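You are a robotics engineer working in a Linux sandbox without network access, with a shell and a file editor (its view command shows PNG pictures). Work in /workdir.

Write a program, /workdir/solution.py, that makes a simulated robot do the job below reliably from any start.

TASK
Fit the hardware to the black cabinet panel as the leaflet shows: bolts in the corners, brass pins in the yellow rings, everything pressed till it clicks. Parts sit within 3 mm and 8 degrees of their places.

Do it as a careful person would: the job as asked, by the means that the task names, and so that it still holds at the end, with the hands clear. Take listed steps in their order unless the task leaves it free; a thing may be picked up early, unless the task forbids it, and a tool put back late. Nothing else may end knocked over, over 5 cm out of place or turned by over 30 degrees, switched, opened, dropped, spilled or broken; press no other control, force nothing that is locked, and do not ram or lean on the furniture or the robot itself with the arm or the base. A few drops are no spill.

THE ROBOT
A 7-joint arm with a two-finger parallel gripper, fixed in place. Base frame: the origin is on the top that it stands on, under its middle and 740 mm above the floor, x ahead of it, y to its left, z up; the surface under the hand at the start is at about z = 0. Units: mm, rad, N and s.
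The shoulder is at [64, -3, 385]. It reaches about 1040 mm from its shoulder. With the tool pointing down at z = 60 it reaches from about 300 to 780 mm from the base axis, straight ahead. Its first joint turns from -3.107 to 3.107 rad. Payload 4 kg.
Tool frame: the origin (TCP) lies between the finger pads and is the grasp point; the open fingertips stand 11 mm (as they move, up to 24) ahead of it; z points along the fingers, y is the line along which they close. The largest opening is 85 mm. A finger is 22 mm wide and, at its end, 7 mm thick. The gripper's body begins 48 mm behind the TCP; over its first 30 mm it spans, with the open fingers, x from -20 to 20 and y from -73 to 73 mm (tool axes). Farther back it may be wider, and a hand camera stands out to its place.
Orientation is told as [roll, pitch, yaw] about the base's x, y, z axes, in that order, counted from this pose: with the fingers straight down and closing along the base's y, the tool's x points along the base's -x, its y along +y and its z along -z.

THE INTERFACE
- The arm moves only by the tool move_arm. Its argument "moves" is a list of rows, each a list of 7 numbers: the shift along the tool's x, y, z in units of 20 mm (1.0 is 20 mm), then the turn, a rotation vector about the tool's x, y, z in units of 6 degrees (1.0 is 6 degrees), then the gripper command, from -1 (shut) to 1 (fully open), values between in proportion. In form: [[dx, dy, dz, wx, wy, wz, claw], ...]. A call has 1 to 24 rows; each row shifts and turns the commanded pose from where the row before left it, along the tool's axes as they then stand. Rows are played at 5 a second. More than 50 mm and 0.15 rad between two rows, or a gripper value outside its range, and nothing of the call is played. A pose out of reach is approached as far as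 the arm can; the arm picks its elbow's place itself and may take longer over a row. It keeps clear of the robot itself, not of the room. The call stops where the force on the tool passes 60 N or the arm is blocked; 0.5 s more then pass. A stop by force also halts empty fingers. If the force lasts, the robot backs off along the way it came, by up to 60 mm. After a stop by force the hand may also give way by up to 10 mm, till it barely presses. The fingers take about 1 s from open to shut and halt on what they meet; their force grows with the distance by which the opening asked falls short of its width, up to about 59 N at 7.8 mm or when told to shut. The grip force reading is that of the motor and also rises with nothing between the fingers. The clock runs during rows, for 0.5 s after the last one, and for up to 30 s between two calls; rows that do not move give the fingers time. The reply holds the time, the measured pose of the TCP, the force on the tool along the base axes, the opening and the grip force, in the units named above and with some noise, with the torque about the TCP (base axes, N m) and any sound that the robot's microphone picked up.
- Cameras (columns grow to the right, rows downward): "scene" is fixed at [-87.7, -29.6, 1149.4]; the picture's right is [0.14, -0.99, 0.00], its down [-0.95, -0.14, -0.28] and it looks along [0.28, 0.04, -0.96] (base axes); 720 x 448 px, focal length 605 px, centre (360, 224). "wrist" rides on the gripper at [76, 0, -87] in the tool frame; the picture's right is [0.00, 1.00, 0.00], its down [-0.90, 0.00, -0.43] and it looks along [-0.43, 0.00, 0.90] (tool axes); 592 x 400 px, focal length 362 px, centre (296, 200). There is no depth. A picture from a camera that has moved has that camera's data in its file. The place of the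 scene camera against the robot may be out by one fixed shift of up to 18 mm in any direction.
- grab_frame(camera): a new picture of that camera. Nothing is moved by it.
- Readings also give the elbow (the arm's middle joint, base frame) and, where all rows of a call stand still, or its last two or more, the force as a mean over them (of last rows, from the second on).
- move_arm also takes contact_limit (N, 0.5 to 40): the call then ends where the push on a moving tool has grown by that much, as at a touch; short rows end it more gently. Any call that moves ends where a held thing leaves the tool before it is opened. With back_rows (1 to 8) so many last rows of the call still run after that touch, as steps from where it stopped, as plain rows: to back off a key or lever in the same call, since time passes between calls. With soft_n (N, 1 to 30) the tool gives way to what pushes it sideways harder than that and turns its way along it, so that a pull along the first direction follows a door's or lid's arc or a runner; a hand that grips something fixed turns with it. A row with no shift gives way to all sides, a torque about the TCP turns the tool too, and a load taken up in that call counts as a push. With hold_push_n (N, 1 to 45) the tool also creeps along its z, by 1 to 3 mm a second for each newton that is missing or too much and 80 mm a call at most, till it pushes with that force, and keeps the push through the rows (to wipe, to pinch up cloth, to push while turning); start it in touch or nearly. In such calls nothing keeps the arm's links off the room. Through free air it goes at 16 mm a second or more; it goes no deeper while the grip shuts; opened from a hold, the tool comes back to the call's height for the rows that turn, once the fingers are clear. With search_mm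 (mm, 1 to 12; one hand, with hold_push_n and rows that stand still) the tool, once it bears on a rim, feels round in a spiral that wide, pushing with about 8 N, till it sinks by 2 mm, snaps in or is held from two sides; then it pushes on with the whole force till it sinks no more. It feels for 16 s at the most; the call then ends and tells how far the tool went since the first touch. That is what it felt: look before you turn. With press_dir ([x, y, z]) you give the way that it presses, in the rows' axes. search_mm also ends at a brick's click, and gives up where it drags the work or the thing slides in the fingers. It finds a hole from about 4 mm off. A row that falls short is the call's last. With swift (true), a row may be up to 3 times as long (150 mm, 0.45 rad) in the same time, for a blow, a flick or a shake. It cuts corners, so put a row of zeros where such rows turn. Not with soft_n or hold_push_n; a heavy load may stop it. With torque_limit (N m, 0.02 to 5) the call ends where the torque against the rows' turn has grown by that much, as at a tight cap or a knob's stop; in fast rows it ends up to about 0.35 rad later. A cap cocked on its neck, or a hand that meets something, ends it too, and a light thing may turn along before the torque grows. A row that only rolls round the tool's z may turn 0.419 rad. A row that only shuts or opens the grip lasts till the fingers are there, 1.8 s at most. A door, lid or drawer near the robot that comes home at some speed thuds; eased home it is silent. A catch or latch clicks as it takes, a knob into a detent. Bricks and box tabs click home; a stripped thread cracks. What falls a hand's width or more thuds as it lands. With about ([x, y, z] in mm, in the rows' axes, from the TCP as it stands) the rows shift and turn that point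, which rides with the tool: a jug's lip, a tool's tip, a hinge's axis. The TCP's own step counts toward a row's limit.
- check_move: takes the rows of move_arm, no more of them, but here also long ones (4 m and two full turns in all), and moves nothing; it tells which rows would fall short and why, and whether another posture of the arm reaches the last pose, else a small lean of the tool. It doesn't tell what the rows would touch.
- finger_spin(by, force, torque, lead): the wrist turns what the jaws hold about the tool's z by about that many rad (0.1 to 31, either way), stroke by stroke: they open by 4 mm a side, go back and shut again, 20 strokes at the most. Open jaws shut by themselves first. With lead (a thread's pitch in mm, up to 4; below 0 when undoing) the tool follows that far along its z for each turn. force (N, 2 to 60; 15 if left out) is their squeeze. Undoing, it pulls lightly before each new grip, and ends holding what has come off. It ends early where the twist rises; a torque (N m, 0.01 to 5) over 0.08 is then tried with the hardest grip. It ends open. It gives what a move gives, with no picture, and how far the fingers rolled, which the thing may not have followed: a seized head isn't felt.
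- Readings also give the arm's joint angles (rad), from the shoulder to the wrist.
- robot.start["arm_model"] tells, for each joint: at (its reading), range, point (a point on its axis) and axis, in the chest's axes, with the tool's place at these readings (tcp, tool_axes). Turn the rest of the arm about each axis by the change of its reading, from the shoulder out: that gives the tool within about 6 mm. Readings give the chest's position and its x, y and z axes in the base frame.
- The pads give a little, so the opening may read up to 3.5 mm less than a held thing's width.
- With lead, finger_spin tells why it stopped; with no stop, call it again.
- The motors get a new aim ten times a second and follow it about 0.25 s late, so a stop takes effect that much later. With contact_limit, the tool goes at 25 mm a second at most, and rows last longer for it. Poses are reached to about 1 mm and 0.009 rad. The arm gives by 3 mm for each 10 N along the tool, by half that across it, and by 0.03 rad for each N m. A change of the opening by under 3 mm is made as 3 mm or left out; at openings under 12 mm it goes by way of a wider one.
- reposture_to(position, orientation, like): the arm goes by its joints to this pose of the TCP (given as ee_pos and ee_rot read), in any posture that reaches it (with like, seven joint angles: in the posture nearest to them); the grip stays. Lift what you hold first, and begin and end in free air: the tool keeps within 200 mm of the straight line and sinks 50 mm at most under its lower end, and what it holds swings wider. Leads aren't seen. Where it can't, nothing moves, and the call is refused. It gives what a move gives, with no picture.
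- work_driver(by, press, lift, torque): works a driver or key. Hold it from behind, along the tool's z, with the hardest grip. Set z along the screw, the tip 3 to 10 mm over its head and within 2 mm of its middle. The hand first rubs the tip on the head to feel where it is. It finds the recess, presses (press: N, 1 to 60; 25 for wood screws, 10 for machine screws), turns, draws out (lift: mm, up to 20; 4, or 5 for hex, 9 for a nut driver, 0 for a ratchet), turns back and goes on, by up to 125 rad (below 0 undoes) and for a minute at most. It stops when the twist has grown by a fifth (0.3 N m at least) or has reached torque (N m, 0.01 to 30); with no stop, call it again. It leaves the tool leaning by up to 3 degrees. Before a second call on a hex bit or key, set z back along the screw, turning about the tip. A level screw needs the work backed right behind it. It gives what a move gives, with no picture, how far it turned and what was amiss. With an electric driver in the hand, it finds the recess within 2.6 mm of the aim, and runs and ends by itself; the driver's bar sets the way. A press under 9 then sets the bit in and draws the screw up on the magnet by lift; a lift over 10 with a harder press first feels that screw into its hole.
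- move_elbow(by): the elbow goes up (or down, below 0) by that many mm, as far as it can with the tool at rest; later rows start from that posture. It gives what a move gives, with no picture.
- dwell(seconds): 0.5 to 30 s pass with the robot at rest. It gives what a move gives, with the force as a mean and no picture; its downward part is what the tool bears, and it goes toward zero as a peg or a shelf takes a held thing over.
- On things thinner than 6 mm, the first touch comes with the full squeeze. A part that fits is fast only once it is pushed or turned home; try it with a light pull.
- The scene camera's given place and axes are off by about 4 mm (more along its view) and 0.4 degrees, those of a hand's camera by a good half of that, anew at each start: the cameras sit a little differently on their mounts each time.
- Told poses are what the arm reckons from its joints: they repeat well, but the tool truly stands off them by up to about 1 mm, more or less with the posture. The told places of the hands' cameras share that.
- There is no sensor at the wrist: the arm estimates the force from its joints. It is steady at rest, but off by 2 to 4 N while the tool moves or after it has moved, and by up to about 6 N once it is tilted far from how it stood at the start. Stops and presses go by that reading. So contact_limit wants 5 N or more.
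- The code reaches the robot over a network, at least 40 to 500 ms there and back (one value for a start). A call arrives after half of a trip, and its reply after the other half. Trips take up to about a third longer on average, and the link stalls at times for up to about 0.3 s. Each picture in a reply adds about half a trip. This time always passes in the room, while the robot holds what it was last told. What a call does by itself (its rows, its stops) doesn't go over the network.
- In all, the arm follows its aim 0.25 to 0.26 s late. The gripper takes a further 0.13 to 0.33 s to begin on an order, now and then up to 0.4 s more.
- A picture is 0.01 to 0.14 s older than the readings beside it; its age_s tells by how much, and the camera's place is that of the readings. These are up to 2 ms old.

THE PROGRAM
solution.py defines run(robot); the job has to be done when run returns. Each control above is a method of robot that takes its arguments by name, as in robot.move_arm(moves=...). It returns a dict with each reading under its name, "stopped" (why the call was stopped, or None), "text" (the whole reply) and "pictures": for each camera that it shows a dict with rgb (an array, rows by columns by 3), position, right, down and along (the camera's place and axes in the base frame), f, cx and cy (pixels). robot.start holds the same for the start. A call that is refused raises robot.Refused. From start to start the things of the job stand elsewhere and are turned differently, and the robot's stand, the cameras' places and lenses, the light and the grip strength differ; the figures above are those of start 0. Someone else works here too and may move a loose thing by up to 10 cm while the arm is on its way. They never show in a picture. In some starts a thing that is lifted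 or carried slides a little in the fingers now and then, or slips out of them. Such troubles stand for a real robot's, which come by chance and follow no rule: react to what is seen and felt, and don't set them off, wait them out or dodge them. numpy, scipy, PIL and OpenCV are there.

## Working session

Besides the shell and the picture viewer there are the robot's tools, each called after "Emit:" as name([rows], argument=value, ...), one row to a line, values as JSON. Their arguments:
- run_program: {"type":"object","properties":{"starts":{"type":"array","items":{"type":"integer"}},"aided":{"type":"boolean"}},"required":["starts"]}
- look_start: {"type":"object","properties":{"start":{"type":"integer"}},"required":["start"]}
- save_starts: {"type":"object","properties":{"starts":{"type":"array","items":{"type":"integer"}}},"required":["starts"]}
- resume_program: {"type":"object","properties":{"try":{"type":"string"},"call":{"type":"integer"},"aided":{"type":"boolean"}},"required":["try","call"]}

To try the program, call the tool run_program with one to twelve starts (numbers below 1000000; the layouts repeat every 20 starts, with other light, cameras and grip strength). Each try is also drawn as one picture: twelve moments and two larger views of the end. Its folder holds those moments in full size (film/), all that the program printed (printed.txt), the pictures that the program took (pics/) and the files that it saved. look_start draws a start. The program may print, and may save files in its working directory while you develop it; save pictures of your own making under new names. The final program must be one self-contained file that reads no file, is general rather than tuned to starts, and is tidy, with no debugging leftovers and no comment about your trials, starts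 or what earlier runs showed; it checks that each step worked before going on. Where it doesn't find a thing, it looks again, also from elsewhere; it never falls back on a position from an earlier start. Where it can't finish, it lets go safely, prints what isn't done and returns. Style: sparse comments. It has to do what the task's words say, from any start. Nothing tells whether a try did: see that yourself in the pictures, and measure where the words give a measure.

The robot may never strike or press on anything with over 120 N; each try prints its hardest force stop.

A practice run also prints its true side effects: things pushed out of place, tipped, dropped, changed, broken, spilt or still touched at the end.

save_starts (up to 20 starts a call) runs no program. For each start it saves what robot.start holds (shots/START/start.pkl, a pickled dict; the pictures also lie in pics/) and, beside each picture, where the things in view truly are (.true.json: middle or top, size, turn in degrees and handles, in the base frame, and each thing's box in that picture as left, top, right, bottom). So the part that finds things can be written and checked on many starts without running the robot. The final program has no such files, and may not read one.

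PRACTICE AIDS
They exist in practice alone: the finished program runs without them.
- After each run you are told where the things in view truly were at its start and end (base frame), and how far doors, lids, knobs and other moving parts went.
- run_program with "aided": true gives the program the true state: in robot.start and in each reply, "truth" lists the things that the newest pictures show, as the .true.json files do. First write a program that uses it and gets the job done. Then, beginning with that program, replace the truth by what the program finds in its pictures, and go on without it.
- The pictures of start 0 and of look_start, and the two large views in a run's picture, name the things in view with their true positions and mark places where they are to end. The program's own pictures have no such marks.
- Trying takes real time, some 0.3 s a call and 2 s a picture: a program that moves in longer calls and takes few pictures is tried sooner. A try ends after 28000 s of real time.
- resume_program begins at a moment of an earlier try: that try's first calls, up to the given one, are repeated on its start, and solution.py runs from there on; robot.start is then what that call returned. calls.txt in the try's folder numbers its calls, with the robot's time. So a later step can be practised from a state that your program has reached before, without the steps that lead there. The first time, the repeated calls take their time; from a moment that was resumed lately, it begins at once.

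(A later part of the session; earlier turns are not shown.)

```bash
cd /workdir; cat src/i_find.py
```

```text
# ---------------------------------------------------------------- finding parts

SURE, CLOSE_ENOUGH, AT_HOME, DOUBTFUL = 0.45, 0.36, 0.28, 0.2


def ramp(x, low, high):
    return np.clip((x - low) / (high - low), 0, 1)


def colour_cast(views):
    """The panel's tint against its green, which is taken for the tint of the light."""
    spots = np.array([(x, y, PANEL) for x in range(-150, 151, 20) for y in range(-60, 41, 20)])
    seen = np.concatenate([sample(view.soft, view.project(spots))[view.sees(spots)] for view in views]) + 4
    return np.median(np.log(seen / seen[:, 1:2]), axis=0).astype(np.float32)


def colours(rgb, cast):
    """How pale, wooden, brassy and teal these pixels look."""
    r, g, b = np.moveaxis(rgb * np.exp(-cast * (1 - (rgb[..., 1:2] / 255) ** 2)), -1, 0)
    lit = ramp(g, 35, 65)
    pale = ramp(np.maximum(r, g) - b, 16 + 0.1 * g, 6 + 0.05 * g) * ramp(g - r, 12 + 0.2 * g, 6 + 0.12 * g) * lit
    wood = ramp(r - b, 12, 26) * ramp(r - g, 2, 10) * ramp(g, 50, 90) * ramp((g - b) / (g + 20), 0.5, 0.38)
    brass = ramp((g - b) / (g + 20), 0.22, 0.4) * ramp(r - g, -4, 6) * ramp(g, 25, 55)
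    teal = ramp(g - r, 12, 30) * ramp(b - r, 5, 20) * ramp(g - b, -15, -3)
    return np.stack([pale, wood, brass, teal], -1).astype(np.float32)


def standing_out(view, size):
    """How much brighter in red or darker in green each pixel is than what lies around it."""
    red, green = view.soft[..., 0], view.soft[..., 1]
    disk = cv2.getStructuringElement(cv2.MORPH_ELLIPSE, (size, size))
    brighter = cv2.morphologyEx(red, cv2.MORPH_TOPHAT, disk) / (red + 20)
    darker = cv2.morphologyEx(green, cv2.MORPH_BLACKHAT, disk) / (green + 20)
    return np.maximum(ramp(brighter, 0.02, 0.1), 0.6 * ramp(darker, 0.03, 0.1))


def furniture_edges(view):
    """The pixel places and normals of the furniture's edges in a view, with a tree of the places."""
    if view.furniture is None:
        _, _, uv, normals, _ = FIXED.edges(np.eye(4), view)
        uv, normals = (np.vstack([rows, np.zeros((3, 2))]) for rows in (uv, normals))
        view.furniture = uv, normals, cKDTree(uv)
    return view.furniture


def support(shape, T, views, boxes=()):
    """How well the views show the shape's edges, from 0 to 1; those that the furniture explains count little."""
    screens = box_planes(boxes) if len(boxes) else None
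    offsets = np.arange(-7, 8) / 2
    total, count = 0.0, 1e-6
    for view in views:
        _, _, uv, normal, weight = shape.edges(T, view, screens)
        if len(uv):
            shown = (edge_peaks(view, uv, normal, offsets) * np.exp(-0.5 * (offsets / 0.8) ** 2)).max(axis=1)
            places, normals, tree = furniture_edges(view)
            distance, k = tree.query(uv, 3)
            known = ((distance < 6) & (np.abs(np.sum((places[k] - uv[:, None]) * normals[k], axis=2)) < 2.5)
                     & (np.abs(np.sum(normals[k] * normal[:, None], axis=2)) > 0.93)).any(axis=1)
            total += weight @ np.where(known, np.minimum(shown, 0.35), shown)
            count += weight.sum()
    return total / count


class Relief:
    """Edges and colours of several views, laid on a stack of levels over a patch of the table."""

    CELL, RISE, LEVELS, WAYS = 1.5, 4.0, 14, 6

    def __init__(self, views, cast, low, high):
        self.low = np.asarray(low, float) - 75
        self.size = w, h = tuple(int(n) for n in (np.asarray(high) + 75 - self.low) / self.CELL)
        self.maps = np.zeros((self.WAYS + 4, self.LEVELS, h, w), np.uint8)
        layers = [self.features(view, cast) for view in views]
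        for level in range(self.LEVELS):
            total = np.zeros((h, w, 12), np.float32)
            for view, groups in zip(views, layers):
                K = np.array([[view.f, 0, view.centre[0]], [0, view.f, view.centre[1]], [0, 0, 1]])
                corner = np.append(self.low, (level + 0.5) * self.RISE)
                H = K @ view.C[:3, :3].T @ np.column_stack([EX * self.CELL, EY * self.CELL, corner - view.eye])
                for k, group in enumerate(groups):
                    total[..., 4 * k:4 * k + 4] += cv2.warpPerspective(
                        group, H, (w, h), flags=cv2.INTER_LINEAR | cv2.WARP_INVERSE_MAP)
            self.maps[:, level] = np.moveaxis(255 * total[..., :10] / (total[..., 10:11] + 1e-3), -1, 0)
        x, y = np.meshgrid(np.arange(w), np.arange(h))
        self.places = np.dstack([x, y]) * self.CELL + self.low
        self.inside = ((self.places >= low) & (self.places <= np.asarray(high) - 2)).all(axis=2)
        self.ground = ground(self.places[::2, ::2]).repeat(2, axis=0).repeat(2, axis=1)[:h, :w]

    def features(self, view, cast):
        xx, xy, yy = cv2.split(view.tensor)
        middle = view.on_level(view.centre, BOARD)
        scale = view.f / np.linalg.norm(view.eye - middle)
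        maps = []
        uv, normals, _ = furniture_edges(view)
        for angle in np.arange(self.WAYS) * np.pi / self.WAYS:
            tx, ty = unit(view.project(middle + (np.cos(angle), np.sin(angle), 0)) - view.centre).tolist()
            across = np.maximum(2 * (xx * ty ** 2 - 2 * xy * tx * ty + yy * tx ** 2) - xx - yy, 0)
            new = np.ones_like(xx)
            u, v = np.round(uv[np.abs(normals @ (tx, ty)) < 0.55]).astype(int).T
            new[v, u] = 0.35
            maps.append(across ** 2 / ((xx + yy + 1e-6) * (xx + yy + 0.8)) * cv2.erode(new, np.ones((4, 4))))
        tints = colours(view.soft, cast)
        tints[..., WOOD] *= standing_out(view, int(8 * scale) * 2 + 1)
        if scale > 1.7:
            maps = [cv2.dilate(layer, cv2.getStructuringElement(cv2.MORPH_CROSS, (3, 3))) for layer in maps]
        u, v = np.meshgrid(np.arange(xx.shape[1]), np.arange(xx.shape[0]))
        ray = unit(view.on_level(np.dstack([u, v]), BOARD) - view.eye)
        weight = (view.free * ray[..., 2] ** 8).astype(np.float32)
        stack = np.dstack(maps + [tints, np.ones_like(xx), np.ones_like(xx)]) * weight[..., None]
        return [np.ascontiguousarray(stack[..., k:k + 4]) for k in (0, 4, 8)]

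    def leave_out(self, parts):
        free = self.inside.astype(np.uint8)
        for part in parts:
            for piece in part.kind.shape.pieces:
                outline = np.round((carry(part.T, piece)[:, :2] - self.low) / self.CELL).astype(np.int32)
                cv2.fillConvexPoly(free, cv2.convexHull(outline), 0)
        self.inside = free > 0

    def index(self, channel, points):
        x, y = np.round(points[..., :2] / self.CELL).astype(int).T
        level = np.clip(points[..., 2] // self.RISE, 0, self.LEVELS - 1).astype(int).T
        return (((channel.T * self.LEVELS + level) * self.size[1] + y) * self.size[0] + x).T

    def search(self, kind, lie, most):
        """The likeliest poses of a part that lies in a given way, as pairs of score and pose."""
        T = kind.resting(lie, 0, 0, 0, 0)
        edges, angles, skin = top_view(kind.shape, T)
        period = np.pi if np.allclose(np.abs(lie[2]).max(), 1, atol=1e-3) and kind.twin and (
            kind.round or abs(lie[2, 2]) > 0.9) else 2 * np.pi
        yaws = np.linspace(0, period, int(period * kind.shape.radius / 3.5) + 6, endpoint=False)
        spins = np.array([turn(EZ * yaw) for yaw in yaws]).transpose(0, 2, 1)
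        ways = np.round((angles + yaws[:, None]) * self.WAYS / np.pi).astype(int) % self.WAYS
        flat_maps, found = self.maps.ravel(), []
        reach = np.ones((int(kind.shape.radius / self.CELL) + 1,) * 2, np.uint8)
        for level in (TABLE, BOARD, RACK, PANEL):
            near = cv2.dilate((self.ground == level).astype(np.uint8), reach if level < RACK else None) > 0
            tint = self.maps[self.WAYS + kind.colour, min(int((level + skin[:, 2].mean()) // self.RISE), self.LEVELS - 1)]
            seeds = near & self.inside & (self.ground < level + 16) & (cv2.blur(tint, (4, 4)) > 70)
            seeds[::2, ::2] = seeds[1::2, 1::2] = False
            seeds = np.flatnonzero(seeds)
            best = np.zeros(len(seeds))
            best_yaw = np.zeros(len(seeds))
            for yaw, at_edges, at_skin in zip(yaws, self.index(ways, edges @ spins + EZ * level), self.index(
                    np.array(self.WAYS + kind.colour), skin @ spins + EZ * level)):
                k = np.nonzero(flat_maps[seeds + at_edges[::4, None]].mean(axis=0) > 50)[0]
                score = (flat_maps[seeds[k] + at_edges[:, None]].mean(axis=0) / 255
                         * np.sqrt(flat_maps[seeds[k] + at_skin[:, None]].mean(axis=0) / 255))
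                better = score > best[k]
                best[k[better]], best_yaw[k[better]] = score[better], yaw
            places = self.places.reshape(-1, 2)[seeds]
            for _ in range(most if len(seeds) else 0):
                k = np.argmax(best)
                if best[k] < 0.16:
                    break
                found.append((best[k], kind.resting(lie, *places[k], level, best_yaw[k])))
                best[np.linalg.norm(places - places[k], axis=1) < 0.5 * kind.shape.radius] = 0
        return found


def spread_evenly(weights, count):
    return np.searchsorted(np.cumsum(weights), (np.arange(count) + 0.5) / count * np.sum(weights))


def seen_skin(shape, T, eye, count):
    """Points on the faces that show toward the eye."""
    ray = unit(carry(inv(T), eye) - shape.skin)
    weight = shape.skin_areas * np.maximum(np.sum(shape.skin_normals * ray, axis=1), 0)
    weight *= 0.2 + np.maximum(shape.skin_normals @ T[2, :3], 0) ** 2
    k = np.nonzero(weight > 1e-6)[0]
    k = k[~hidden(shape.skin[k], carry(inv(T), eye), shape.planes, shape.starts)]
    return carry(T, shape.skin[k[spread_evenly(weight[k], count)]])


def top_view(shape, T):
    """Edge points with their directions and face points of a shape as seen from above."""
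    eye = np.array([0.0, 0.0, 2000.0])
    k, weight = shape.showing(carry(inv(T), eye))
    runs = shape.runs[k] @ T[:3, :3].T
    pick = spread_evenly(weight * np.linalg.norm(runs[:, :2], axis=1), 48)
    return carry(T, shape.points[k[pick]]), heading(runs[pick].T), seen_skin(shape, T, eye, 16)


def in_sight(points, view, screens):
    return view.sees(points) & ~hidden(points, view.eye, *box_planes(screens), slack=0.7)


def colour_match(kind, T, views, cast, screens):
    """How much of the part's face has its colour; a loose dowel also has to look the same along its length."""
    inside, ripple = [], []
    for view in views:
        points = seen_skin(kind.shape, T, view.eye, 30)
        inside.extend(colours(sample(view.soft, view.project(points)), cast)[in_sight(points, view, screens), kind.colour])
        if kind.colour == WOOD and not kind.stands(T, kind.homes + kind.places):
            facing = unit(carry(inv(T), view.eye) * (1, 1, 0)) * 3.9
            for angle in (0, 0.5, -0.5):
                line = carry(T, turn(EZ * angle) @ facing + np.outer(np.arange(-8, 15, 1.5), EZ))
                light = np.log(sample(view.soft[..., 1], view.project(line)) + 10)
                ripple.extend(np.minimum(np.abs(np.diff(light)), 0.15)[in_sight(line, view, screens)[1:]])
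    return float(np.mean(inside or [0]) * ramp(np.mean(ripple or [0]), 0.075, 0.035))


def lift_of(kind, T):
    """How far the part is from resting on the furniture: above it, or sunk into it if below 0."""
    points = carry(T, kind.shape.points[::3])
    near = FURNITURE[(np.abs(FURNITURE[:, :2, 3] - T[:2, 3]) < FURNITURE[:, 3, :2] + 100).all(axis=1)]
    out = np.abs(points[:, None] - near[:, :3, 3]) - near[:, 3, :3]
    return float(out.max(axis=2).min())


def nearest_rest(kind, T, within):
    """The pose of the part lying on level ground that is close to T, or None."""
    up, middle = T[2, :3], carry(T, kind.shape.middle)
    options = []
    for lie in kind.lies:
        for flip in (1, -1) if kind.twin else (1,):
            rest = lie[2] * (flip, flip, 1)
            if kind.round:
                rest = np.append(unit(up[:2] + 1e-9) * np.hypot(*rest[:2]), rest[2])
            options.append(rest)
    rest = max(options, key=lambda rest: rest @ up)
    if rest @ up < np.cos(within):
        return None
    R = T[:3, :3] @ turn(np.cross(rest, up) / np.sinc(np.arccos(min(rest @ up, 1)) / np.pi))
    low = middle[2] + ((kind.shape.corners - kind.shape.middle) @ R[2]).min()
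    level = min((TABLE, BOARD, RACK, PANEL), key=lambda z: abs(z - low))
    T = kind.resting(R, *middle[:2], level, 0)
    return T if abs(level - low) < 5 and abs(lift_of(kind, T)) < 1 else None


def examine(kind, guess, views, cast):
    """The part as the views show it near a guess, with a score from 0 to 1."""
    screens = nearby(FURNITURE, guess[:3, 3], kind.shape.radius + 50)
    level = stiffness((4, 4, 0.15), (0.006, 0.006, 0.3))
    T = fit(kind.shape, guess, views, stiffness(4, 0.25), screens)
    score = support(kind.shape, T, views, screens)
    if kind.stands(T, kind.homes + kind.places):
        return Part(kind, T, score * np.sqrt(colour_match(kind, T, views, cast, screens)))
    score *= np.interp(lift_of(kind, T), [-6, -1.5, 1.5, 6], [0.3, 1, 1, 0.5])
    for start in (T, guess) if kind.round else (T,):
        rest = nearest_rest(kind, start, 25 * DEG if kind.round else 6 * DEG)
        if rest is not None:
            rest = fit(kind.shape, rest, views, level, screens, 3.0 if start is guess else 1.0)
            resting = support(kind.shape, rest, views, screens)
            if resting > score * (0.85 if kind.round else 0.95) and abs(lift_of(kind, rest)) < 1.5:
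                T, score = rest, resting
    if T[2, 2] < -0.5 or (kind.round and abs(T[2, 2]) > 0.5):
        score *= 0.8
    return Part(kind, T, score * np.sqrt(colour_match(kind, T, views, cast, screens)))


def best_views(views, point, count=3):
    around = point + CORNERS[::2] * 12
    seeing = [view for view in views if view.sees(around).mean() > 0.6]
    return sorted(seeing, key=lambda view: np.linalg.norm((view.eye - point) * (2, 2, 1)))[:count]


def overlap(part, others):
    """Whether the part takes up the room of another; on its place it may reach over the one under it."""
    if part.kind.stands(part.T, part.kind.places):
        others = [other for other in others if other.kind is part.kind]
    return any(np.linalg.norm(part.middle - other.middle) < part.kind.shape.radius + other.kind.shape.radius
               and clearance(part.boxes, other.boxes) < -2.5 for other in others)


def at_home(kind, home, views, cast):
    views = best_views(views, carry(home, kind.shape.middle))
    if not views:
        return Part(kind, home)
    screens = nearby(FURNITURE, home[:3, 3], kind.shape.radius + 50)
    T = fit(kind.shape, home, views, stiffness((1, 1, 0.5), 0.03), screens, 1.5)
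    colour = colour_match(kind, T, views, cast, screens)
    return Part(kind, T, support(kind.shape, T, views, screens) * np.sqrt(colour))


def polish(part, views, cast):
    """The best fit near a part, also with the part turned end for end or tipped another way."""
    kind, dice = part.kind, np.random.default_rng(0)
    for n in range(20):
        middle, R = part.middle, part.T[:3, :3]
        if n < 6:
            R = (turn(EZ * np.pi), turn(R[:, 1] * np.pi))[n % 2] @ R
            middle = middle + R[:, 2] * (0, 4, -4)[n // 2]
        else:
            R, middle = turn(dice.normal(0, 0.2, 3)) @ R, middle + dice.normal(0, 1.5, 3)
        rival = examine(kind, pose(middle - R @ kind.shape.middle, R), views, cast)
        if rival.score > part.score + 0.005:
            part = rival
    return part


def discover(views, cast, low, high, wanted, known, refuted=()):
    """The likeliest parts on a patch of the table, up to a wanted count of each kind, beside the known ones."""
    found, relief = [], None

    def short(kind):
        return wanted.get(kind, 0) - sum(part.kind is kind for part in found)

    def new(part):
        return not overlap(part, known + found) and not any(
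            other.kind is part.kind and np.linalg.norm(other.middle - part.middle) < 10 for other in refuted)

    def accept(candidates, least):
        for part in sorted(candidates, key=lambda part: -part.score):
            if part.score > least and short(part.kind) > 0 and new(part):
                found.append(part)

    kinds = sorted(wanted, key=lambda kind: -kind.shape.radius)
    homes, places = ([(kind, T) for kind in kinds for T in getattr(kind, seats)
                      if (T[:2, 3] > low).all() and (T[:2, 3] < high).all()] for seats in ("homes", "places"))
    accept([at_home(kind, home, views, cast) for kind, home in homes], AT_HOME)
    accept([at_home(kind, shifted(place, EZ * z), views, cast) for kind, place in places for z in (1, 4, 7)], SURE)
    candidates = []
    for unusual in (False, True):
        for kind in (kind for kind in kinds if short(kind) > 0):
            relief = relief or Relief(views, cast, low, high)
            relief.leave_out(known + found)
            guesses = [guess for lie in (kind.all_lies if unusual else kind.lies) for guess in relief.search(kind, lie, 30)]
            guesses = [(T, best_views(views, carry(T, kind.shape.middle))) for _, T in varied(kind, guesses, 50)]
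            rough = [(examine(kind, T, seeing, cast), seeing) for T, seeing in guesses if seeing]
            fine = []
            for part, seeing in sorted(rough, key=lambda pair: -pair[0].score):
                if part.score > 0.12 and len(fine) < short(kind) + 2 and new(part) and not overlap(part, fine):
                    fine.append(polish(part, seeing, cast))
            candidates += fine
            accept(candidates, SURE)
    accept(candidates, DOUBTFUL)
    return found


def varied(kind, guesses, count):
    """The best guesses, with no more than a few on one spot."""
    kept, middles = [], np.zeros((0, 3))
    for score, T in sorted(guesses, key=lambda guess: -guess[0]):
        middle = carry(T, kind.shape.middle)
        if np.sum(np.linalg.norm(middles - middle, axis=1) < kind.shape.radius) < 8 and len(kept) < count:
            kept.append((score, T))
            middles = np.vstack([middles, middle])
    return kept
```

```bash
cd /workdir; cat src/k_grasp.py
```

```text
# ---------------------------------------------------------------- choosing grasps

class Hold:
    """Two opposite faces of a part, given by the axis across them and the spans of the box between them."""

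    def __init__(self, axis, *spans):
        low, high = np.array(spans, float).T
        self.axis, self.width, self.middle = axis, (high - low) @ axis, axis * (low + high) / 2
        sizes = (high - low) * (1 - axis)
        counts = (sizes / (0.5 if np.sort(sizes)[1] < 5 else 1.5)).astype(int) + 1
        self.points = np.array(list(itertools.product(*map(np.linspace, low, high, counts)))) * (1 - axis)


HOLDS = {
    "dowel": [Hold(EX, (-3.9, 3.9), (0, 0), (-10.8, 16.8))],
    "bolt": [Hold(EX, (-3.9, 3.9), (0, 0), (1.6, 25.7))],
    "pin": [Hold(EX, (-3.9, 3.9), (0, 0), (1.3, 13))],
    "clip": [Hold(axis, (-14, 14), (-7, 7), (0, 16.2)) for axis in (EY, EX)],
    "plate": [Hold(axis, (-6, 6), (-20, 20), (0, 9)) for axis in (EX, EY)],
    "hinge": [Hold(EX, (-9, 9), (-23.4, 25.8), (4, 18))],
    "hinge cover": [Hold(axis, (-8.7, 8.7), (-16.8, 16.8), (18, 26.4)) for axis in (EX, EY)],
    "hanger": [Hold(axis, (-18, 18), (-26, 26), (0, 16.5)) for axis in (EX, EY)],
    "hanger cover": [Hold(axis, (-20.8, 20.8), (-28.8, 28.8), (1, 20.5)) for axis in (EX, EY)],
}
# Holds that only do for moving a part to a better spot.
ROUGH_HOLDS = {
    "dowel": [Hold(EZ, (-2, 2), (-2, 2), (-12, 18))],
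    "bolt": [Hold(EX, (-4.9, 4.9), (0, 0), (-8, 25)), Hold(EZ, (-2, 2), (-2, 2), (-10, 34.6))],
    "pin": [Hold(EX, (-4.9, 4.9), (0, 0), (-1, 11)), Hold(EZ, (-1.5, 1.5), (-1.5, 1.5), (-9, 14))],
    "clip": [Hold(EZ, (-10, 10), (-2, 2), (-9, 16.2))],
    "plate": [Hold(EX, (-25.2, 25.2), (-4, 4), (0, 3.8)), Hold(EZ, (-4, 4), (-20, 20), (0, 10.5))],
    "hinge": [Hold(EZ, (-5, 5), (-13, 13), (4, 22)), Hold(EX, (-8.5, 8.5), (-50, -23), (6, 13))],
    "hinge cover": [Hold(EZ, (-8, 8), (-16, 16), (18, 26.8))],
    "hanger": [Hold(EZ, (-16, 16), (-10, 10), (0, 18.5))],
    "hanger cover": [Hold(EZ, (-20, 20), (-28, 28), (1, 21))],
}
STARTED = {"dowel": 5.0, "pin": 3.0}


class Grasp:
    """A way to take a part at T: the tool's pose as it comes, its pose G in the part's frame once it holds."""

    def __init__(self, cost, T, tool, G, width, opening):
        self.cost, self.T, self.tool, self.G, self.width, self.opening = cost, T, tool, G, width, opening
        self.entry = None


def same_poses(kind, T):
    """The poses that look like T and lend themselves to a grasp across the part's x axis."""
    if not kind.round:
        return [T]
    poses = []
    for end in (1, -1) if kind.twin else (1,):
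        z, middle = T[:3, 2] * end, carry(T, kind.shape.middle)
        level = heading(z) + np.pi / 2 if abs(z[2]) < 0.999 else 0.0
        for yaw in level + np.arange(12) * np.pi / 12:
            x = np.array([np.cos(yaw), np.sin(yaw), 0])
            if abs(x @ z) < 0.2 and (z[2] > -0.7 or not kind.twin) and (abs(z[2]) > 0.9 or yaw == level):
                R = np.column_stack([unit(x - z * (x @ z)), unit(np.cross(z, x)), z])
                poses.append(pose(middle - R @ kind.shape.middle, R))
    return poses


def pad_places(hold, R):
    """Places of the tool with these axes in a part's frame, and how poorly each holds the part."""
    across, along = hold.points @ R[:, 0], hold.points @ R[:, 2]
    a, b = (grid.ravel() for grid in np.meshgrid(
        across.mean() + np.arange(-21, 21.1, 1.5), np.arange(along.min() + 2.5, along.max() + 4, 0.5)))
    touch = (np.abs(across - a[:, None]) < 10.5) & (b[:, None] - along > 0.5) & (b[:, None] - along < 28)
    count = touch.sum(axis=1) + 1e-9
    centre = touch @ hold.points / count[:, None]
    spread = np.sqrt(np.maximum(touch @ np.sum(hold.points ** 2, axis=1) / count - np.sum(centre ** 2, axis=1), 1e-3))
    depth = np.max(np.where(touch, b[:, None] - along, 0), axis=1)
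    cost = (5 / spread + 2 / (depth + 0.1) + np.linalg.norm(centre[:, :2], axis=1) / 8
            + np.abs(centre @ R[:, 0] - a) / 40)
    return hold.middle + np.outer(a, R[:, 0]) + np.outer(b - tip_reach(hold.width), R[:, 2]), cost


def pinches(T, hold, rest):
    """Tool axes, places and costs in a part's frame that suit it at T and keep off the panel with it at rest."""
    ups = np.array([T[2, :3], rest[2, :3]])
    if np.abs(ups @ hold.axis).max() > 0.62:
        return
    down = -unit(ups[1] - hold.axis * (ups[1] @ hold.axis))
    for pitch, side in itertools.product(np.arange(-70, 71, 10) * DEG, (1, -1)):
        z = turn(hold.axis * pitch) @ down
        R = np.column_stack([np.cross(side * hold.axis, z), side * hold.axis, z])
        leans = np.arccos(np.clip(-ups @ z, -1, 1))
        if leans.max() > 73 * DEG or leans.sum() > np.arccos(np.clip(ups[0] @ ups[1], -1, 1)) + 85 * DEG:
            continue
        places, cost = pad_places(hold, R)
        heights = places @ ups[1] - PANEL
        keep = ((heights + lowest(rest @ pose(R=R), finger_boxes(hold.width)) > 0.7) & (cost < 7)
                & (heights + lowest(rest @ pose(R=R), body_boxes(hold.width + 9)) > 6))
        if keep.any():
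            yield R, places[keep], cost[keep] + leans @ (0.4, 1)


def grasps(kind, T, obstacles, rest, rough=False):
    """The ways to take a part at T, best first; rough ones may twist it square as the fingers shut."""
    found = []
    obstacles = nearby(obstacles, T[:3, 3], 450)
    for T, hold in itertools.product(same_poses(kind, T), HOLDS[kind.name] + ROUGH_HOLDS[kind.name] * rough):
        boxes = kind.shape.boxes
        jutting = boxes[boxes[:, 3, :3] @ hold.axis + np.abs((boxes[:, :3, 3] - hold.middle) @ hold.axis)
                        > hold.width / 2 + 0.15]
        skews = (0,) if not rough else (0, 10, -10) if hold.width > 20 else (0, 12, -12, 24, -24, 34, -34)
        tips, body = finger_boxes(hold.width), body_boxes(hold.width + 9)
        for (R, places, cost), skew in itertools.product(pinches(T, hold, rest), skews):
            G = pose(places.mean(axis=0), R)
            shifts = places - G[:3, 3]
            centre = pose(carry(T, hold.middle + hold.points.mean(axis=0)))
            squared = centre @ flat(0, 0, 0, skew * DEG) @ inv(centre) @ T
            tool, moves = squared @ G, shifts @ squared[:3, :3].T
            spare = clearances(placed(tool, body), obstacles, moves, 20)
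            cost = cost + abs(skew) / 15 + np.where(spare > 5, 3 / np.maximum(spare, 5), np.inf)
            cost[clearances(placed(G, tips), jutting, shifts, 3) < 0.8] = np.inf
            best = None
            for extra, penalty in ((9, 0), (5, 0.5), (14, 0.5), (20, 0.7))[:4 if skew else 2]:
                if cost.min() + penalty >= (best.cost if best else np.inf):
                    break
                spread = placed(tool, finger_boxes(hold.width + extra))
                spare = np.minimum(clearances(np.concatenate([placed(tool, tips), spread]), obstacles, moves, 3),
                                   clearances(spread, placed(T, boxes if skew else jutting), moves, 3))
                total = cost + penalty + np.where(spare > 0.7, 0.5 / np.maximum(spare, 0.7), np.inf)
                k = np.argmin(total)
                if total[k] < (best.cost if best else np.inf):
                    best = Grasp(total[k], T, shifted(tool, moves[k]), shifted(G, shifts[k]), hold.width, hold.width + extra)
            if best:
                found.append(best)
    return sorted(found, key=lambda grasp: grasp.cost)


def cheapest(options, count):
    return sorted((option for option in options if np.isfinite(option[0])), key=lambda option: option[0])[:count]


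class Planner:
    """Finds grasps that the arm can reach both where a part lies and where it has to go."""

    def __init__(self, kin, obstacles, failed=()):
        self.kin, self.obstacles, self.failed = kin, obstacles, failed

    def pose_cost(self, tool, opening):
        strain = self.kin.strain(tool)
        if not np.isfinite(strain):
            return np.inf
        body = clearance(placed(tool, body_boxes(opening)), self.obstacles, 20)
        if body < 5 or clearance(placed(tool, finger_boxes(opening)), self.obstacles, 3) < 0.4:
            return np.inf
        return 1.5 * strain + 3 / body

    def free(self, tool, shift, boxes, least=0.4):
        """Whether the tool with these boxes can make a straight move."""
        moves = np.outer(np.linspace(0.15, 1, 7), shift)
        return (np.isfinite(self.kin.strain(shifted(tool, shift)))
                and clearances(placed(tool, boxes), self.obstacles, moves, 3).min() > least)

    def way_out(self, tool, opening, length=30):
        """A straight way for the open hand to or from a pose, or None."""
        for way in (-tool[:3, 2], unit(EZ - tool[:3, 2]), EZ):
            if way[2] > 0.55 and self.free(tool, way * length, hand_boxes(opening)):
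                return way * length
        return None

    def way_round(self, tool, boxes):
        """The level shift that takes the hand and its load out from under whatever overhangs them."""
        for length, angle in itertools.product((0, 30, 55, 85), np.arange(12) * np.pi / 6):
            shift = turn(EZ * angle) @ EX * length
            column = shift + np.outer(np.arange(0, 121, 10), EZ)
            if (clearances(placed(tool, boxes), self.obstacles, column[2:], 9).min() > 5
                    and (not length or self.free(tool, shift, boxes, 2))):
                return shift
        return np.zeros(3)

    def pick_cost(self, grasp):
        strain = self.kin.strain(grasp.tool)
        if np.isfinite(strain) and self.free(grasp.tool, EZ * 25, hand_boxes(grasp.width)):
            grasp.entry = self.way_out(grasp.tool, grasp.opening)
        repeats = sum(shift < 5 and angle < 0.12 for shift, angle in (apart(grasp.tool, T) for T in self.failed))
        return np.inf if grasp.entry is None else grasp.cost + 1.5 * strain + 2 * repeats

    def seat_cost(self, tool, width, short):
        return self.pose_cost(shifted(tool, EZ * short), width + 7) + 0.5 * self.kin.strain(shifted(tool, EZ * 40))

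    def seat(self, kind, place, G, width, short=None):
        """The cost and the pose of the easiest way round to bring a part, held so, a little short of its place."""
        count = 24 if kind.round else 2 if kind.twin else 1
        seats = [place @ flat(0, 0, 0, k * 2 * np.pi / count) for k in range(count)]
        costs = [self.seat_cost(T @ G, width, short or STARTED.get(kind.name, 1)) for T in seats]
        return min(costs), seats[int(np.argmin(costs))]

    def direct(self, kind, T, place):
        """The cost and the grasp for taking a part straight to its place; no grasp if there is none."""
        best = np.inf, None
        for grasp in grasps(kind, T, self.obstacles, shifted(place, EZ * STARTED.get(kind.name, 0))):
            if grasp.cost < best[0]:
                cost = self.pick_cost(grasp)
                cost += self.seat(kind, place, grasp.G, grasp.width)[0] if cost < best[0] else 0
                best = min(best, (cost, grasp), key=lambda option: option[0])
        return best

    def picks(self, kind, T, rest, rough, count):
        return cheapest([(self.pick_cost(grasp), grasp) for grasp in grasps(kind, T, self.obstacles, rest, rough)[:40]], count)

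    def spots(self, kind, rest):
        """The shifts and turns that take a part at rest to free room on the panel."""
        for x, y, yaw in itertools.product((0, -70, 70), (-15, 20), np.arange(12) * np.pi / 6):
            spot = flat(x, y, 0, yaw)
            if clearance(placed(shifted(spot @ rest, EZ * 30), kind.shape.boxes), self.obstacles) > 20:
                yield spot

    def stagings(self, kind, T, place, rest, rough):
        seconds = grasps(kind, rest, FLOORS, shifted(place, EZ * STARTED.get(kind.name, 0)))[:16]
        seconds = cheapest([(grasp.cost + self.seat(kind, place, grasp.G, grasp.width)[0], grasp) for grasp in seconds], 3)
        firsts = self.picks(kind, T, rest, rough, 4) if seconds else []
        for spot in self.spots(kind, rest) if firsts else ():
            then = min(cost + self.pose_cost(spot @ grasp.tool, grasp.opening) for cost, grasp in seconds)
            for cost, grasp in firsts:
                yield then + 0.3 * (cost + self.pose_cost(spot @ rest @ grasp.G, grasp.width + 7)), grasp, spot @ rest

    def staged(self, kind, T, place):
        """The cost, the grasp and the pose on the panel from which a part is easier to fit."""
        for rough in (False, True):
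            rests = [kind.resting(lie, 0, 0, PANEL, 0) for lie in kind.lies]
            best = cheapest([option for rest in rests for option in self.stagings(kind, T, place, rest, rough)], 1)
            if best:
                return best[0]
        return np.inf, None, None

    def parking(self, kind, axes, G, width):
        """A pose over the panel in which a part, held so and with these axes, can be let go; or None."""
        rest = kind.resting(axes, 0, 0, PANEL, 0)
        rest = shifted(rest, EZ * max(0.0, PANEL + 1 - lowest(rest @ G, finger_boxes(width + 7)),
                                      PANEL + 6 - lowest(rest @ G, body_boxes(width + 7))))
        best = cheapest([(self.pose_cost(spot @ rest @ G, width + 7), spot @ rest) for spot in self.spots(kind, rest)], 1)
        return best[0][1] if best else None

    def tumbled(self, kind, T):
        """A grasp and a pose over the panel that bring an overturned part as far toward upright as may be."""
        options = []
        for cost, grasp in self.picks(kind, T, kind.resting(T[:3, :3], 0, 0, PANEL, 0), True, 40):
            for lean, bank in itertools.product(np.arange(-30, 76, 15) * DEG, np.arange(-45, 46, 15) * DEG):
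                tool = pose(R=turn(EX * bank) @ tool_axes(0, lean))
                part = tool @ inv(grasp.G)
                drop = carry(part, kind.shape.corners)[:, 2].min() - lowest(tool, hand_boxes(grasp.width + 7))
                if drop < 25:
                    tilt = np.arccos(np.clip(part[2, 2], -1, 1))
                    options.append((8 * tilt + 0.5 * cost + max(drop, 0) / 8 + abs(bank), grasp, part[:3, :3]))
        for _, grasp, axes in cheapest(options, 12):
            rest = self.parking(kind, axes, grasp.G, grasp.width)
            if rest is not None:
                return grasp, rest
        return None, None

    def shove(self, kind, T):
        """The tool's pose and its shift for pushing a part into more room with the shut fingers, or None."""
        boxes, corners, middle = placed(T, kind.shape.boxes), carry(T, kind.shape.corners), carry(T, kind.shape.middle)
        floor = ground(middle)
        walls = self.obstacles[corners_of(self.obstacles)[..., 2].max(axis=1) > floor + 2]
        options = []
        for angle, length in itertools.product(np.arange(16) * np.pi / 8, (20, 35, 50)):
            way = turn(EZ * angle) @ EX
            room = clearances(boxes, walls, np.outer(np.linspace(0, length, 8), way), 25)
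            if room.min() < min(room[0], 1) - 0.7 or ground(middle + way * (length + 12)) != floor:
                continue
            for quarter, lean, aside in itertools.product(range(4), (0, 30 * DEG), (0, 5, -5)):
                R = tool_axes(angle + quarter * np.pi / 2, lean)
                tips = corners_of(placed(pose(R=R), finger_boxes(0)[[0, 3]])).reshape(-1, 3)
                back = ((corners - middle) @ way).min() - 3 - (tips @ way).max()
                beside = aside - tips.mean(axis=0) @ np.cross(EZ, way)
                tool = pose(middle + way * back + np.cross(EZ, way) * beside, R)
                tool[2, 3] = floor + 1.5 - tips[:, 2].min()
                cost = self.pose_cost(tool, 0) + 30 / (max(room[-1], 0) + 2) + length / 30 + abs(aside) / 5 + lean
                if np.isfinite(cost) and self.free(tool, way * (length + 3), hand_boxes(0)) and self.free(
                        tool, EZ * 30, hand_boxes(0)):
                    options.append((cost, (tool, way * (length + 3))))
        return cheapest(options, 1)[0][1] if options else None
```

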